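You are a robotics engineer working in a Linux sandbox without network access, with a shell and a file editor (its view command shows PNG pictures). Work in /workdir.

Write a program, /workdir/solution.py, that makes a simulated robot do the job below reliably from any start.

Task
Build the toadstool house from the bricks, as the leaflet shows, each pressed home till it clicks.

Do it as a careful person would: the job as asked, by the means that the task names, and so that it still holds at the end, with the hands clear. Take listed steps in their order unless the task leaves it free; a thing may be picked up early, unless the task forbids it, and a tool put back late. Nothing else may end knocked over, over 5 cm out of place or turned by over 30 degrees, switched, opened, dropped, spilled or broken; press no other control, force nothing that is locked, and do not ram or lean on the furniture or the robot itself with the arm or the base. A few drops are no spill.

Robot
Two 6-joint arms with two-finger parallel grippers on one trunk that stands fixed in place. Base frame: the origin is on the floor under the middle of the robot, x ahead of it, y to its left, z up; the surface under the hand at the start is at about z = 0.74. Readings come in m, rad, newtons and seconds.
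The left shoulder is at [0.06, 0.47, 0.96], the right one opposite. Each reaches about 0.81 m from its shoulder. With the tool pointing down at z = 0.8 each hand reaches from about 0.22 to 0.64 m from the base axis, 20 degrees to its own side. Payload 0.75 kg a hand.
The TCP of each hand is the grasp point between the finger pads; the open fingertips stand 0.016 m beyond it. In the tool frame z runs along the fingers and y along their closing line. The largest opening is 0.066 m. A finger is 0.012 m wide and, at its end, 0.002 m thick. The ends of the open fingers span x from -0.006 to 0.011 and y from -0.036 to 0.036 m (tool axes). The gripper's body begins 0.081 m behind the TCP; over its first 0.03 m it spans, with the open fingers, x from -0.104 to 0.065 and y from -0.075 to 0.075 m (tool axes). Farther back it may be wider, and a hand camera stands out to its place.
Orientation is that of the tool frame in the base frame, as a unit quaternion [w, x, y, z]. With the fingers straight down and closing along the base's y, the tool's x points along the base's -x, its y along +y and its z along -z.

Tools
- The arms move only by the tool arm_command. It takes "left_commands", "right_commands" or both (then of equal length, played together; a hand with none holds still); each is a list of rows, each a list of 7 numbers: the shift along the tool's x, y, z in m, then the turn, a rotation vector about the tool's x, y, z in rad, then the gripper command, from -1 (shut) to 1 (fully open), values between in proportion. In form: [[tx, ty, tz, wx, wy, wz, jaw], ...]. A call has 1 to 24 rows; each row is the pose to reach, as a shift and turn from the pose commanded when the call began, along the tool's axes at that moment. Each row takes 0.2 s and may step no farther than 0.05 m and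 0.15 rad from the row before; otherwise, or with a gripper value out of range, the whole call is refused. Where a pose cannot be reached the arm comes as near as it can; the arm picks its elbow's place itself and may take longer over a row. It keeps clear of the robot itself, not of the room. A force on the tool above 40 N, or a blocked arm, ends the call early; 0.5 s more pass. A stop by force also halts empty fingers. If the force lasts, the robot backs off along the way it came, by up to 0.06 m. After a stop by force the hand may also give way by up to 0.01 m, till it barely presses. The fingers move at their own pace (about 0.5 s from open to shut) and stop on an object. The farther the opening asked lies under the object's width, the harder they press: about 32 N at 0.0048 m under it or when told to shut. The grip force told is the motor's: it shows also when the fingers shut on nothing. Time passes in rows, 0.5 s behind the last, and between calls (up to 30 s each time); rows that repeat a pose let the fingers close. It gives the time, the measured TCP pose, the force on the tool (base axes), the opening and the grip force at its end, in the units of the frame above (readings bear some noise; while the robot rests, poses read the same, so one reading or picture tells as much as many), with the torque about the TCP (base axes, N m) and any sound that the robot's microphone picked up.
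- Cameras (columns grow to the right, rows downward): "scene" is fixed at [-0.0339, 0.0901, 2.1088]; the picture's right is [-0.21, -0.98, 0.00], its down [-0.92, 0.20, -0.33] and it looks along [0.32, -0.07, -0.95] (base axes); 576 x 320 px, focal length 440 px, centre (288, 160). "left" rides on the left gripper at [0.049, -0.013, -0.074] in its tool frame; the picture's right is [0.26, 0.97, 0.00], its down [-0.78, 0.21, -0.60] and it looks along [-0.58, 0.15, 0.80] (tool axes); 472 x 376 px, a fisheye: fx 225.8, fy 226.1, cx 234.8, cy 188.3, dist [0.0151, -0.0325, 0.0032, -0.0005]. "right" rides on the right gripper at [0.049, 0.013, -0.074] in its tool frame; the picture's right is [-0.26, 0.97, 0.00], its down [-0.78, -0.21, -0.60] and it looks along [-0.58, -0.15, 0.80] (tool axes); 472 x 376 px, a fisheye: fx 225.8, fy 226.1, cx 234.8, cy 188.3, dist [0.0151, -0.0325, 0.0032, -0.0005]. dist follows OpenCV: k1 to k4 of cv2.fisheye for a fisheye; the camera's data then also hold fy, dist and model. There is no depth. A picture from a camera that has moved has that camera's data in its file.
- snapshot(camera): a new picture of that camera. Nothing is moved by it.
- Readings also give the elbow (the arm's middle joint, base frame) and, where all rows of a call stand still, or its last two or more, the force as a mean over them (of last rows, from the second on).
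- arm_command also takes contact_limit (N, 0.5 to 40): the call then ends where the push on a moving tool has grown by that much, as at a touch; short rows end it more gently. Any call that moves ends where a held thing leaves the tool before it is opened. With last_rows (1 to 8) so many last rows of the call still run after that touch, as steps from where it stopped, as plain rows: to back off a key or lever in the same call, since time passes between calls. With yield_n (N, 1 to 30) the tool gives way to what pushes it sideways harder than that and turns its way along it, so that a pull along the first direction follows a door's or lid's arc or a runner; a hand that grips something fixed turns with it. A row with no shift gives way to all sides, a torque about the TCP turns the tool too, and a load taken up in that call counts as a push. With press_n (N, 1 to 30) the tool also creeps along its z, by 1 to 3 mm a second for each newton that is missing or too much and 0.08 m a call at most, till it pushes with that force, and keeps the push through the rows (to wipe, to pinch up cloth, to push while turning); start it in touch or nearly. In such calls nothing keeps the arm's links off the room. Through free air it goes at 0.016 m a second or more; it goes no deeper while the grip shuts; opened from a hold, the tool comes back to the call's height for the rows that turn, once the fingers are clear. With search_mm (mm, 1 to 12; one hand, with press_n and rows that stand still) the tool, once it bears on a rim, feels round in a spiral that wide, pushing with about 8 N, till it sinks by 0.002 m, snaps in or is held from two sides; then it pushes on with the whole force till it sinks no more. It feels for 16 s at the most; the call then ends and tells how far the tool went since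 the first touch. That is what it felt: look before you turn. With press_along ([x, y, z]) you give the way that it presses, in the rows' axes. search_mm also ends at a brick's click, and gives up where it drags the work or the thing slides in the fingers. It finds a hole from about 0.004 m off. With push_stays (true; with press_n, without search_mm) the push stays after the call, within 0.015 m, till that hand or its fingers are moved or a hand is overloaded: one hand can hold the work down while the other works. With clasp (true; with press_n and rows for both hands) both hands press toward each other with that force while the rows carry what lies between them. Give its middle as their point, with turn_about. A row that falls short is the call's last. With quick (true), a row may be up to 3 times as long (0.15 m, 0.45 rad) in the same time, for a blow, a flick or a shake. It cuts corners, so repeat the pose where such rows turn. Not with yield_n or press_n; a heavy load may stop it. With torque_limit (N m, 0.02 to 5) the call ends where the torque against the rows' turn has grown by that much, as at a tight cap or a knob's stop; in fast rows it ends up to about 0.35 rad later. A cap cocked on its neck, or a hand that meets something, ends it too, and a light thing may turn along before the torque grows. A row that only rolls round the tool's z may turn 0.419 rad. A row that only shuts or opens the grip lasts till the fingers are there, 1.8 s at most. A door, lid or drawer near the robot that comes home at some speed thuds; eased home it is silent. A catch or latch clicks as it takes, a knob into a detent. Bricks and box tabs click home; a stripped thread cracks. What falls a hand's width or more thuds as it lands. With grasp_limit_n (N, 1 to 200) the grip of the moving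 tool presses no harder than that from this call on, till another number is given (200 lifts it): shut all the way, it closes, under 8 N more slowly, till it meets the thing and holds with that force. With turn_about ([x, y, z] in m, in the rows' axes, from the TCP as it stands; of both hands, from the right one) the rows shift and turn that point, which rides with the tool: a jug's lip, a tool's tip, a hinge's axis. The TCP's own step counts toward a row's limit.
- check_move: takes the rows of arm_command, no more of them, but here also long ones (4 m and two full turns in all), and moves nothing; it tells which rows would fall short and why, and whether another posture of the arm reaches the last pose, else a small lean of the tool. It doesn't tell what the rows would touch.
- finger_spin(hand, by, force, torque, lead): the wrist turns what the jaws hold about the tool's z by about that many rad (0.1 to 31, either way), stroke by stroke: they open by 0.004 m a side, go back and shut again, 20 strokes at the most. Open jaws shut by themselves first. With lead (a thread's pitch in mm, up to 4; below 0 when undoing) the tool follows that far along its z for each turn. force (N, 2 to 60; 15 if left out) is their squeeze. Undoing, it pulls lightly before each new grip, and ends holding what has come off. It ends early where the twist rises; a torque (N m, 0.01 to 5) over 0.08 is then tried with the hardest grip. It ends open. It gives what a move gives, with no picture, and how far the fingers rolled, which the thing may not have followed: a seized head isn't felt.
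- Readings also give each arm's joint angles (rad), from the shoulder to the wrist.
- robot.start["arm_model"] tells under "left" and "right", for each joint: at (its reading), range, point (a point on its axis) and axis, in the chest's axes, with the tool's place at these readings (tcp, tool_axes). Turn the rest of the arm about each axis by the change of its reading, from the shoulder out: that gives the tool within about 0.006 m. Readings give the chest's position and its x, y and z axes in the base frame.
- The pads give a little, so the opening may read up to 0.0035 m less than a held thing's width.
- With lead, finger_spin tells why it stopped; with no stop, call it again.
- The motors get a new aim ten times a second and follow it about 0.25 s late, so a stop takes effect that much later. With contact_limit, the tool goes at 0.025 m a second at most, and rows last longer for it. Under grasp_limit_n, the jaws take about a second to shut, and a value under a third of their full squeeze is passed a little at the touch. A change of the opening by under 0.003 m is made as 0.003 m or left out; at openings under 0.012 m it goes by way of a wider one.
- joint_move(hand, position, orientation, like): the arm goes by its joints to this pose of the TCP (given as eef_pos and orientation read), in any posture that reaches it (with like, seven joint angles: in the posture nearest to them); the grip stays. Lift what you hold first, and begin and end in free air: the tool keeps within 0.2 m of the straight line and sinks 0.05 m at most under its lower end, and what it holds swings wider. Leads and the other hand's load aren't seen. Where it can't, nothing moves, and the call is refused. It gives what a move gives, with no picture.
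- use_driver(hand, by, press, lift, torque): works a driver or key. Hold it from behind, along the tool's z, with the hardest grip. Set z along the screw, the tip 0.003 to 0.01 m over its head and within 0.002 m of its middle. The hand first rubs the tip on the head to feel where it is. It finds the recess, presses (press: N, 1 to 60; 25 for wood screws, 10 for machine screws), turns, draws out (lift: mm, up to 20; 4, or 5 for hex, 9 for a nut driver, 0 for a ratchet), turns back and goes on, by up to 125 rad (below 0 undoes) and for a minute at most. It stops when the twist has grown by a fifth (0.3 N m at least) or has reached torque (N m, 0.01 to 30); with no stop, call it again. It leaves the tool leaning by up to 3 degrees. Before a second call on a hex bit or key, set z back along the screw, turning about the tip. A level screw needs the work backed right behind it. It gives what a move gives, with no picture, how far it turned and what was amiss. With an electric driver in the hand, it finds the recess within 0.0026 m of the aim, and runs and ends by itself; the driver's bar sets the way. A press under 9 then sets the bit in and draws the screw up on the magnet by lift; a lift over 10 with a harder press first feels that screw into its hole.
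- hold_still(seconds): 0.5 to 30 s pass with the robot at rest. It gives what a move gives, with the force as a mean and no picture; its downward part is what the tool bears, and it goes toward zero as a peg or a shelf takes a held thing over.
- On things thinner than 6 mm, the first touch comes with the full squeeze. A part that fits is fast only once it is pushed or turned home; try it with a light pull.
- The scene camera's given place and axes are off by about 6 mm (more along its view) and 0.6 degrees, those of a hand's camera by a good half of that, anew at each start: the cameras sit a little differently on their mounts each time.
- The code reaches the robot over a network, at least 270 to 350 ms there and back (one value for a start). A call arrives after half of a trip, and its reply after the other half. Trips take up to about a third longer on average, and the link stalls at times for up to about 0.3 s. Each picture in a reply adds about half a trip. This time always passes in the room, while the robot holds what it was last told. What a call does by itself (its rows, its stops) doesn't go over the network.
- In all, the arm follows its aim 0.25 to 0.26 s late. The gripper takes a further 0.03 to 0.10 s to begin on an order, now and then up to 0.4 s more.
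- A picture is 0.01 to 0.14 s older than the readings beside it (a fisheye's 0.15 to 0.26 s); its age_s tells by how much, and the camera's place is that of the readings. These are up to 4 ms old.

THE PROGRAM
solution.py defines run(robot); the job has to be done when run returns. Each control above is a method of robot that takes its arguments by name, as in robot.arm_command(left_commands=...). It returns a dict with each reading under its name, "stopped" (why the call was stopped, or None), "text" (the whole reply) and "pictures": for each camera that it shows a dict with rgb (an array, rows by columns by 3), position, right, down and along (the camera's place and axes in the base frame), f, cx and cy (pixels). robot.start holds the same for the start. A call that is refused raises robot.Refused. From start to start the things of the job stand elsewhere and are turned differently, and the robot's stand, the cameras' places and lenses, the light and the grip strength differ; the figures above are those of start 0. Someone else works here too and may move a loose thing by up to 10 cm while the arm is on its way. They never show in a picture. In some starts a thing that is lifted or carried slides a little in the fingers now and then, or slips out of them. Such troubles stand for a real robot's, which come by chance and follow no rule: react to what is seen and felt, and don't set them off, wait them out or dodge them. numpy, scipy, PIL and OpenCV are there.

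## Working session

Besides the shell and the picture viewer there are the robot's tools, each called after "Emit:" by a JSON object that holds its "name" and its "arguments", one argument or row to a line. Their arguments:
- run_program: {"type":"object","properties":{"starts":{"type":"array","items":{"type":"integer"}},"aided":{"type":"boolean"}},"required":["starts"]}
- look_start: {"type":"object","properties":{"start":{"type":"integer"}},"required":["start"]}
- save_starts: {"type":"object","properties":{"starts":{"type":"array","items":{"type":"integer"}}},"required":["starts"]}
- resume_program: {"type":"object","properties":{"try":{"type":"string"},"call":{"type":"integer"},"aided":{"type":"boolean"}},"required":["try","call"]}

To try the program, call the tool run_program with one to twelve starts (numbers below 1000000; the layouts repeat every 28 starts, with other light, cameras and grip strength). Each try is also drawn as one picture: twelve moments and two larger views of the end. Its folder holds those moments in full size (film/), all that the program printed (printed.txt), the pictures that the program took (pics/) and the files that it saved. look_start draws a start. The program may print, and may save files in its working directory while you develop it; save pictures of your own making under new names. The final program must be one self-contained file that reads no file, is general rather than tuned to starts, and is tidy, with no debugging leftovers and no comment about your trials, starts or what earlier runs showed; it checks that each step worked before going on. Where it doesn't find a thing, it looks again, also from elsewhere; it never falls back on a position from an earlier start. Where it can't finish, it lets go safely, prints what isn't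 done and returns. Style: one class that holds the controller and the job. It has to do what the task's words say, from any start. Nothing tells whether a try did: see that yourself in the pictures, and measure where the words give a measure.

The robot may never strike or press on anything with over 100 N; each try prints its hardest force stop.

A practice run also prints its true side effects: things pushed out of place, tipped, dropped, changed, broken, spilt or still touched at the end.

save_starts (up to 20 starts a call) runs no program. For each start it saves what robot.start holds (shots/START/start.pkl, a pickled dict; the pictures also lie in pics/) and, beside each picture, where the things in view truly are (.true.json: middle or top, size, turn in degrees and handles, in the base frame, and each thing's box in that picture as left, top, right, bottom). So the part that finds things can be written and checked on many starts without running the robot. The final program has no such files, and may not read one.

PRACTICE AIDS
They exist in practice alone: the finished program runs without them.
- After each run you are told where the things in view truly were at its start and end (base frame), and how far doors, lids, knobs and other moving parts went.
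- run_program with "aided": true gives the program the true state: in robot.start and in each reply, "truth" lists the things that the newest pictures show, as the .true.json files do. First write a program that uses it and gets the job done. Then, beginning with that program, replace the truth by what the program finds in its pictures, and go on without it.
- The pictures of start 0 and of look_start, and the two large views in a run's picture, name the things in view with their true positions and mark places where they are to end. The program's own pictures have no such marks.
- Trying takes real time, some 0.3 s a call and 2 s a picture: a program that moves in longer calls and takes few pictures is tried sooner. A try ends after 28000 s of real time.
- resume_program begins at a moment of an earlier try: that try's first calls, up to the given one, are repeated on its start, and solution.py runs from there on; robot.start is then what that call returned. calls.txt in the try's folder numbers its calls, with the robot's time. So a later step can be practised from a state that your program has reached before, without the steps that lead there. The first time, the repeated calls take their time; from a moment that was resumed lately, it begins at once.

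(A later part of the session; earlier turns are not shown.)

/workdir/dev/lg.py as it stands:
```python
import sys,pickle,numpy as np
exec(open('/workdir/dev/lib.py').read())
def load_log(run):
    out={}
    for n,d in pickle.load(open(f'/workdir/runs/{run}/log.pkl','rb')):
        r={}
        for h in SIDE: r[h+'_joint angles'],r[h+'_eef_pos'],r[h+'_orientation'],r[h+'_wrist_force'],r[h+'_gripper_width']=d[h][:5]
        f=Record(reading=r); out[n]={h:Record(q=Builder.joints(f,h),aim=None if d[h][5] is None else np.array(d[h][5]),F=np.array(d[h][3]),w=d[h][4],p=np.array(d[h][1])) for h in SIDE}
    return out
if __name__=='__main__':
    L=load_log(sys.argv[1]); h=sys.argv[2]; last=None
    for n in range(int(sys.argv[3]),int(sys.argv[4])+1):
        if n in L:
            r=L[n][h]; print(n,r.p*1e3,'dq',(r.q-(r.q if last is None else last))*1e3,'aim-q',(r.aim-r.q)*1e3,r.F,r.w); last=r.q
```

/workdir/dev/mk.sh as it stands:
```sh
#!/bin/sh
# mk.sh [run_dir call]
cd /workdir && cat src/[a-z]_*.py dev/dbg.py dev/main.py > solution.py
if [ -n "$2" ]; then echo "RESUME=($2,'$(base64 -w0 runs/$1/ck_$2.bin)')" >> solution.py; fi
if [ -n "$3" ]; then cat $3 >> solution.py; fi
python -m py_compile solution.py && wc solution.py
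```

```bash
cd /workdir && sed -n 331,650p src/l_*; cat dev/dbg.py dev/main.py
```

```text
        fits = ((steady, 0.05 if brick.sighted else -1), (shifted, 0), (tilted, -0.07))
        fit = max(fits, key=lambda entry: entry[0].match + entry[1])[0]
        dbg('held', gap(inverse(tool) @ fit.pose, brick.held) * U, 'match %.2f %.2f %.2f' % (steady.match, shifted.match, tilted.match), 'tilted by', gap(tilted.pose, fit.pose) * U)
        if fit.match < 0.35 or not self.holds(hand):
            raise RuntimeError("the brick isn't seen in the fingers")
        brick.held, brick.sighted = inverse(tool) @ fit.pose, True
        self.loosen(self.house, 0.001)
        return self.track(view, self.house)

    def expect_house(self, seen):
        if not seen:
            self.forget(self.house)
            raise RuntimeError("the house isn't where it was")

    def slot(self, step, height=0.0, aside=0.0):
        return self.where(self.house) @ step.pose @ shift(aside, 0, height)

    def height(self, hand, held, step):
        """How far the frame that rides with the tool is above the step's slot."""
        return (self.tool(hand) @ held)[2, 3] - self.slot(step)[2, 3]

    def clicked(self):
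        return self.clicks >= self.clicks_due

    def push_home(self, hand, held, step, hardest, stuck=0.0026):
        """Comes down and presses ever harder till the frame held clicks into the slot; gives up where it stays up or slips."""
        push, before = 7, self.clicks
        if abs(self.height(hand, held, step)) > 0.02:
            raise RuntimeError("the hand isn't just over the studs")
        self.loosen(self.house, 0.003)
        try:
            self.lower(hand, self.height(hand, held, step) - 0.0035, push)
            start, landed = self.joints(hand), self.tool(hand) @ held
            while True:
                dbg('TRY' if push == 7 else 'press', round(push), gap(inverse(self.slot(step)) @ self.tool(hand) @ held, np.eye(4)) * U * 10, self.reading[hand + '_wrist_force'])
                height, drift = self.height(hand, held, step), norm(gap(self.tool(hand) @ held, landed)[:2])
                if height > 0.0022:
                    self.clicks_due = max(self.clicks_due, self.clicks + 1)
                more = min(6, hardest - push, (FORCE_LIMIT - norm(self.reading[hand + "_wrist_force"])) / 2)
                astray = height < -0.0018 or (height > stuck and push > 18) or (height > 0.002 and drift > 0.0015)
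                if (self.clicked() and self.clicks > before) or astray or more < 1.5:
                    break
                push += more
                self.press(hand, start, push)
        except RuntimeError as stop:
            print(f"While pressing: {stop}")
        self.rest(hand)

    def sits(self, hand, brick, step):
        """Whether the brick has taken hold of its studs: it has clicked or sunk onto them, or the house comes up with it."""
        if self.height(hand, brick.held, step) < 0.0022:
            if self.clicked():
                return True
            seen = self.sight(hand, brick)
            error = gap(self.tool(hand) @ brick.held, self.slot(step))
            dbg('sunk', error * U)
            if seen and norm(error[:2]) < 0.0015 and error[2] < 0.003 and norm(error[3:]) < 0.05:
                return True
        touch, before = self.tool(hand), (self.state.copy(), self.doubt.copy())
        for _ in range(3):
            self.move(hand, shift(z=0.0085 - self.height(hand, brick.held, step)) @ self.tool(hand), pace=0.006)
            if not self.sight(hand, brick):
                break
            dbg('raised', self.height(hand, brick.held, step) * 1e3)
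            if self.height(hand, brick.held, step) > 0.006:
                self.clicks_due = self.clicks + 1
                return False
        dbg('LIFTED')
        self.state, self.doubt = before
        self.loosen(self.house, 0.003)
        self.move(hand, touch, pace=0.004, push=4)
        return True

    def line_up(self, hand, brick, step, offset):
        """Brings the brick to just above its studs by what the hand's camera shows, down past any brick beside it."""
        error = gap(self.tool(hand) @ brick.held, self.slot(step))
        if norm(error[:3]) > 0.012 or norm(error[3:5]) > 0.02:
            reach = SHAPES[step.kind].half[0] + 0.001
            aside = 0.0025 * any(abs(apart[2]) < 0.001 and norm(apart[:2]) < reach + SHAPES[p.kind].half[0]
                                 for p in self.house.parts for apart in [gap(p.pose, step.pose)])
            self.check_grip(brick, step)
            self.travel(hand, self.slot(step, 0.032, aside) @ inverse(brick.held))
            self.expect_house(self.sight(hand, brick))
            self.check_grip(brick, step)
            way = [self.slot(step, 0.028, aside), self.slot(step, 0.012, aside), self.slot(step, 0.0075)]
            self.move(hand, *way @ inverse(brick.held), pace=0.01)
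            self.expect_house(self.sight(hand, brick))
        self.settle(hand, brick.held, self.slot(step, 0.004) @ pose(place=offset))

    @staticmethod
    def check_grip(brick, step):
        grasp = inverse(brick.held)
        turned = min(norm(gap(grasp, wanted)[3:]) for wanted in step.grasps)
        if turned > 0.16 or apply(grasp, TIP)[2] < finger_height(step.kind) - 0.0045:
            raise RuntimeError("the brick has shifted in the fingers")

    def fit_on(self, hand, step, lined_up=False):
        """Sets the brick held onto its studs and presses it home; one that doesn't go on is lifted and tried again."""
        brick = self.arms[hand].load
        for attempt, ahead in enumerate((0, 0.002, -0.002, 0, 0.003, -0.003, 0, 0.001, -0.001, 0)):
            if attempt or not lined_up:
                leaning = inverse(brick.held)[:3, 2] * (1, 1, 0)
                self.line_up(hand, brick, step, ahead * leaning + 0.0005 * (attempt > 2) * rot_z(2.4 * attempt)[:, 0])
            self.push_home(hand, brick.held, step, 25 if step.pose[2, 3] < BRICK_H else 35, 0.0026 + 0.0003 * attempt)
            if self.sits(hand, brick, step):
                self.house.parts = self.house.parts + [step]
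                return self.let_go(hand)
        raise RuntimeError("the brick doesn't go onto its studs")

    def seen_home(self, hand, step):
        """Whether the hand's camera shows the step's brick down on its seat."""
        above = self.slot(step, 0.012) @ building_grasp(hand, self.where(self.house), step)[0] @ shift(z=-0.03)
        if norm(gap(self.tool(hand), above)[:3]) > 0.05:
            self.travel(hand, above, WIDE)
        view = self.look(hand)
        self.loosen(self.house, 0.003)
        self.expect_house(self.track(view, self.house))
        others = house_solids(self.where(self.house), [p for p in self.house.parts if p is not step])
        fit = locate(view, [part(step.kind, step.colour)], [self.slot(step, height) for height in (0, 0.002, 0.004)],
                     [5e-5, 5e-5, 0.002, 0.001, 0.001, 0.001], others)
        dbg('seat', gap(fit.pose, self.slot(step)) * U, 'match %.2f col %.2f n %d' % (fit.match, fit.colour, fit.count))
        return bool(fit.match > 0.4 and gap(fit.pose, self.slot(step))[2] < 0.0015)

    def thumb(self, hand, step, along):
        """Presses on the brick's studs with the fingertips; tells whether they found it down on its seat."""
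        lower = [p for p in self.house.parts if abs(p.pose[2, 3] - step.pose[2, 3]) > 0.001 and p is not step]
        heights = height_map(self.ground, self.solids(self.house) + house_solids(self.where(self.house), lower), 0.002)
        point = (along * (SHAPES[step.kind].half[0] - PITCH), 0)
        ways = [(pair, touch) for heading, lean in step.ways for pair in stud_pairs(step.kind, heading, point, 240)[:4]
                for touch in [touch_on(hand, self.slot(step), pair, [lean], heights)] if touch is not None]
        if not ways:
            return False
        pair, touch = min(ways, key=lambda way: way[0].cost + 0.3 * norm(
            (joints_for(hand, self.slot(step) @ way[1]) - self.joints(hand))[[3, 5]]))
        held = inverse(touch) @ shift(z=-0.001)
        self.travel(hand, self.slot(step, 0.035) @ touch, WIDE)
        self.expect_house(self.track(self.look(hand), self.house))
        self.move(hand, self.slot(step, 0.02) @ touch, opening=pair.opening)
        self.move(hand, self.slot(step, 0.008) @ touch, pace=0.008)
        self.settle(hand, held, self.slot(step, 0.002), 0.0007)
        dbg('THUMB', step.colour, step.kind, pair.place * 1e3, round(pair.heading, 2), round(pair.opening, 4))
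        self.push_home(hand, held, step, 40, 0.003)
        felt = bool(abs(self.height(hand, held, step)) < 0.0015)
        dbg('thumbed', self.clicked(), self.height(hand, held, step) * 1e3)
        self.move(hand, self.slot(step, 0.015) @ touch, pace=0.012)
        self.move(hand, self.slot(step, 0.035) @ touch, opening=WIDE)
        return felt

    def make_sure(self, hand, step):
        """Thumbs the brick till it has clicked and is seen or felt home; without a click, it must be seen and felt so."""
        seen, felt = self.seen_home(hand, step), False
        for along in (0, 0.6, -0.6):
            if self.clicked() and (seen or felt):
                return True
            felt = self.thumb(hand, step, along)
            seen = self.seen_home(hand, step)
        return self.clicked() + seen + felt >= 2

    def take_back(self, hand, step):
        """Grips the step's brick again where it lies on its studs."""
        grasp = building_grasp(hand, self.where(self.house), step)[0]
        dbg('AGAIN')
        self.travel(hand, self.slot(step, 0.03) @ grasp, 0.042)
        self.move(hand, self.slot(step, 0.0035) @ grasp, pace=0.008)
        self.house.parts = self.house.parts[:-1]
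        self.grip(hand, self.new_thing([part(step.kind, step.colour)], self.slot(step)), self.slot(step, 0.0035), grasp)

    def find(self, wanted):
        """Looks again for all that has got lost, and makes sure of the base plate and the part wanted."""
        def lacking():
            return not self.knows(self.house) or not any(alike(wanted, thing.parts[0]) for thing in self.things)

        if lacking() or len(self.missing()) > self.unfound:
            self.survey()
        if lacking():
            raise RuntimeError(f"the {wanted.colour} {wanted.kind} isn't found" if self.knows(self.house) else "the base plate isn't found")

    def hemmed_in(self, brick):
        """Whether the house, grown up to this brick's turn, would leave the hands no easy grasp of it."""
        kind, frame = brick.parts[0].kind, self.where(brick)
        turns = [index for index, step in enumerate(STEPS) if alike(step, brick.parts[0])]
        if norm(gap(frame, self.site)[:2]) > 0.25 or not turns or turns[-1] < self.done or brick.moves > 2:
            return False
        grown = height_map(self.ground, house_solids(self.site, STEPS[:turns[-1]]), 0.006 if brick.moves else 0.012)
        return not any(brick.moves or (grasp.risk == 0 and grasp.lean < 0.8)
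                       for hand in SIDE for grasp in ways_to_take(hand, kind, frame, grown))

    def fetch(self, step):
        """Gets the step's brick into the building hand, and first the base plate and other bricks to where they serve."""
        for _ in range(20):
            self.find(step)
            if self.hand is None or not can_build(self.hand, self.where(self.house), self.steps_left(), self.ground, 0.02):
                self.scene()
                self.site_house()
                continue
            self.site = self.where(self.house)
            fitting = [brick for brick in self.bricks() if alike(step, brick.parts[0])]
            fitting.sort(key=lambda brick: norm(gap(self.where(brick), self.site)[:2])
                         + reach_to(self.hand, self.where(brick)[:3, 3]).clip(0.57))
            grasps = [self.direct_grasp(step.kind, self.where(brick), step, self.heights(0.004, brick)) for brick in fitting]
            brick, grasp = next(((b, g) for b, g in zip(fitting, grasps) if g is not None), (fitting[0], None))
            if any(self.bring(other, house_solids(self.site, STEPS)) for other in self.bricks()
                   if other is not brick and self.hemmed_in(other)):
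                continue
            if grasp is None:
                self.make_room(brick)
            elif self.pick(self.hand, brick, grasp, grasp):
                wanted = inverse(building_grasp(self.hand, self.site, step)[0])
                brick.held = min(twins(step.kind, brick.held), key=lambda held: norm(gap(held, wanted)))
                return
        raise RuntimeError("the brick can't be fetched")

    def add_brick(self, step):
        """Does one step of the leaflet; a brick that isn't found home is taken hold of and fitted anew."""
        if self.house.parts[-1] is step:
            self.find(BASE)
        else:
            self.fetch(step)
            self.clicks_due = self.clicks + 1
            self.fit_on(self.hand, step)
        for _ in range(2):
            if self.make_sure(self.hand, step):
                return
            self.take_back(self.hand, step)
            self.fit_on(self.hand, step, lined_up=True)
        raise RuntimeError("the brick doesn't stay home")

    def firm_up(self):
        """Presses once more on all that is on top, so that a brick that has popped loose clicks home again."""
        for step, along in ((STEPS[-3], 1), (STEPS[-3], -1), (STEPS[-2], 0), (STEPS[-1], 0)):
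            self.find(BASE)
            self.clicks_due = max(self.clicks + 1, len(STEPS))
            self.thumb(self.hand, step, along)

    def set_house_down(self, hand):
        """Where the house hangs from the brick held, sets it back on the table and lets go."""
        step, view, tool = self.steps_left()[0], self.look(hand), self.tool(hand)
        if alike(step, self.arms[hand].load.parts[0]) and not self.track(view, self.house):
            guesses = [tool @ self.arms[hand].load.held @ shift(z=-up) @ inverse(step.pose) for up in (0, 0.003)]
            fit = locate(view, self.house.parts, guesses, [0.003] * 3 + [0.05] * 3, self.loads())
            dbg('HANGS', fit.match, fit.colour, fit.count)
            if convincing(self.house.parts, fit) and fit.match > 0.45:
                self.move(hand, self.where(self.house) @ inverse(fit.pose) @ tool, pace=0.008, push=3)
                self.loosen(self.house, 0.005)
                self.house.parts, self.things = self.house.parts + [step], [self.house] + self.bricks()
                self.let_go(hand)

    def recover(self):
        """Frees both hands after a mishap; a brick that is still held is set down."""
        for hand, arm in self.arms.items():
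            if arm.load and not self.holds(hand):
                arm.load = None
            if self.tool(hand)[2, 3] < TABLE + 0.2:
                self.rest(hand, None if arm.load else max(arm.opening, 0.042))
                self.move(hand, shift(z=0.035) @ self.tool(hand), pace=0.012)
            if arm.load and self.steps_left() and norm(gap(self.tool(hand), self.where(self.house))[:2]) < 0.08:
                self.set_house_down(hand)
            if arm.load:
                if not self.knows(self.house):
                    self.survey()
                below = on_table(self.tool(hand)[:2, 3], 0)
                reserved = house_solids(self.where(self.house), STEPS) + [("base", below)]
                spot = self.best_spot(hand, arm.load, inverse(arm.load.held), reserved)[1]
                self.put_down(hand, self.where(arm.load) if spot is None else spot)

    def prepare(self):
        """Finds how each hand's camera sits, by the fingertips against the brightest of three backgrounds."""
        for hand, arm in self.arms.items():
            picture, tool = self.robot.start["pictures"][hand], reading_pose(self.robot.start, hand)
            images = [picture["rgb"]]
            self.anchor(hand)
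            for _ in range(2):
                self.move(hand, shift(-0.03, 0.075 * SIDE[hand]) @ self.tool(hand), opening=WIDE)
                images.append(self.picture(hand)["rgb"])
            arm.mount = camera_mount(dict(picture, rgb=np.max(images, 0)), tool)
            dbg('mount', gap(arm.mount, inverse(tool) @ given_pose(picture)) * U)

    def attempt(self, *actions):
        """Does the actions in turn; tells whether that went without a mishap."""
        try:
            for action in actions:
                action()
        except (RuntimeError, ValueError) as mishap:
            print(f"With {self.done} of {len(STEPS)} bricks built in: {mishap}")
            dbg('MISHAP', mishap, traceback.format_exc() if isinstance(mishap, ValueError) else '')
            return False
        return True

    def persist(self, action):
        """Does the action, anew after each mishap, a few times at most; tells whether it got through."""
        return self.attempt(action) or any(self.attempt(self.recover, action) for _ in range(5))

    def build(self):
        for step in STEPS[self.done:]:
            dbg('STEP', self.done + 1, step.colour, step.kind, self.reading['time_s'], 'clicks', self.clicks, ckpt(self))
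            if not self.persist(lambda: self.add_brick(step)):
                break
            self.done += 1
        dbg('FINAL', self.clicks, ckpt(self))
        for _ in range(2):
            if self.clicks < self.done == len(STEPS):
                self.persist(self.firm_up)
        self.attempt(self.recover)
        for hand in SIDE:
            self.attempt(lambda: self.park(hand))
        if self.done < len(STEPS):
            print("Not built in: " + ", ".join(f"{step.colour} {step.kind}" for step in STEPS[self.done:]))
        elif self.clicks < len(STEPS):
            print("The house stands, but not every brick was heard to click home.")
        else:
            print("The house is built.")


import pickle,time,base64,zlib,traceback
np.set_printoptions(precision=1,suppress=True,linewidth=220)
U=np.array([1e3]*3+[57.3]*3); LOG=[]; TXT=open('trace.txt','w'); NCALL=[0]; RESUME=None
def dbg(*a): print('%d|'%NCALL[0],*a,file=TXT,flush=True)
def show(M): return str(M[:3,3]*1e3)+' '+str(np.degrees(turn_of(M)))
def ckpt(b):
    open('ck_%d.bin'%NCALL[0],'wb').write(zlib.compress(pickle.dumps({k:v for k,v in vars(b).items() if k not in('robot','reading')}))); return ''
class Spy:
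    def __init__(s,r): s.r=r; s.b=None; s.start=r.start; s.Refused=r.Refused; s.truth=r.start.get('truth')
    def __getattr__(s,name):
        def f(**k):
            r=getattr(s.r,name)(**k); NCALL[0]+=1
            if name!='snapshot' and s.b: LOG.append((NCALL[0],{h:(r[h+'_joint angles'],r[h+'_eef_pos'],r[h+'_orientation'],r[h+'_wrist_force'],r[h+'_gripper_width'],None if s.b.arms[h].aim is None else list(s.b.arms[h].aim)) for h in SIDE}))
            if r.get('truth'): s.truth=r['truth']
            if r['stopped'] or r.get('heard'): dbg('**',name,r['stopped'],r.get('heard'))
            return r
        return f


def run(robot):
    b=Builder(Spy(robot)); b.robot.b=b
    try:
        if RESUME:
            NCALL[0]=RESUME[0]; vars(b).update(pickle.loads(zlib.decompress(base64.b64decode(RESUME[1]))))
        else:
            b.prepare()
        b.build()
    finally:
        pickle.dump(LOG,open('log.pkl','wb'))
```

```bash
cd /workdir && export OMP_NUM_THREADS=1 OPENBLAS_NUM_THREADS=1 && dev/mk.sh && python dev/tries.py all 030 | tail -30; python dev/band.py 030 | tail -20
```

```text
 1807 11653 99211 solution.py
16 205 5 white arch 0 n 8 [-0.2 -0.5] -> [-0.4 -0.5  0.3  0.5  0.3] [9, 15, 25] [2.9, 0.2, -0.3] 2 
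16 235 6 red 2x4 0 n 11 [ 0.6 -0.9] -> [ 0.4 -0.4 -0.4 -0.   0.1] [15, 17, 19] [2.8, 2.5, -0.1] 2 
16 273 7 red 2x4 0 n 7 [-0.3 -0.1] -> [-0.9 -0.1 -0.2  0.2  0.1] [15, 16, 18] [2.9, 2.5, -0.2] 2 
16 307 8 white 2x2 0 n 2 [0.1 0.2] -> [-0.3 -0.   0.   0.1 -0. ] [10, 12] [3.4, 0.3] 1 
16 327 9 red 2x2 0 n 3 [0.  0.5] -> [ 0.3 -0.1 -0.2  0.1 -0.1] [14, 15] [2.5, -0.3] 1 
16 352 10 red slope 0 n 6 [-0.2  0.3] -> [ 0.2 -0.2 -0.1  0.2  0.1] [11, 12] [3.0, -0.3] 1 
16 390 11 red slope 0 n 4 [-0.1  0.1] -> [-0.2 -0.4 -0.3 -1.2 -0.2] [9, 14, 21] [2.3, -0.6, -0.8] 2 
16 411 12 red 2x2 0 n 3 [-0.2  0.3] -> [-0.2  0.4  0.2  0.1 -0.1] [13, 16, 21] [4.3, 4.3, -0.4] 2 
16 448 13 red slope 0 n 3 [-0.4  0. ] -> [ 0.2 -1.  -0.4 -0.1 -0. ] [14, 17, 20] [3.6, 3.7, 3.6] None 
16 460 13 red slope 1 n 7 [0.1 0.1] -> [-0.1  0.1  0.4  0.6  0.1] [9, 16, 21] [2.5, -0.3, -0.6] 2 
16 480 14 white slope 0 n 1 [-0.  -0.1] -> [-0.4  0.  -0.  -0.   0.2] [9, 13] [3.1, -0.1] 1 
16 501 15 red flat 0 n 4 [-0.5  0.1] -> [-0.5  0.3  0.3 -0.1  0.4] [9, 17, 21] [3.4, 2.9, 2.9] None 
16 511 15 red flat 1 n 1 [0.2 0.1] -> [-0.5 -0.4 -0.5  0.1  0.2] [8, 18, 26] [0.6, 0.2, -2.2] 2 
16 535 16 orange round 0 n 4 [-0.1  0.1] -> [ 0.3  0.4  0.1 -0.4  0. ] [9, 9, 21] [2.9, 0.4, -0.3] 2 
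16 563 17 blue round 0 n 10 [-0.2 -0. ] -> [-0.7  0.1  0.6 -0.1  0.2] [10, 12, 18] [3.1, 0.5, 0.2] 2 
[(0.3, 2, 2), (0.5, 5, 5), (0.7, 5, 4), (0.9, 2, 2), (1.2, 1, 0), (1.6, 0, 0), (9, 0, 0)]
first try ok 0.85 settles [0 2 1 3 3 0 1 2 1 0 1 1] stops 0 thumbs 0 thumb clicks 0
push step thumb reach dz dr dq2 dq3 dq5 l2 l3 l5 Fr Fz lev2 lev3 lev3rTraceback (most recent call last):
  File "/workdir/dev/band.py", line 25, in <module>
    for name,m in (('still',np.abs(R[:,4])<0.6),('sinks',(R[:,4]<-1.5)&(R[:,4]>-4.5))):
                                   ~^^^^^
IndexError: too many indices for array: array is 1-dimensional, but 2 were indexed
```

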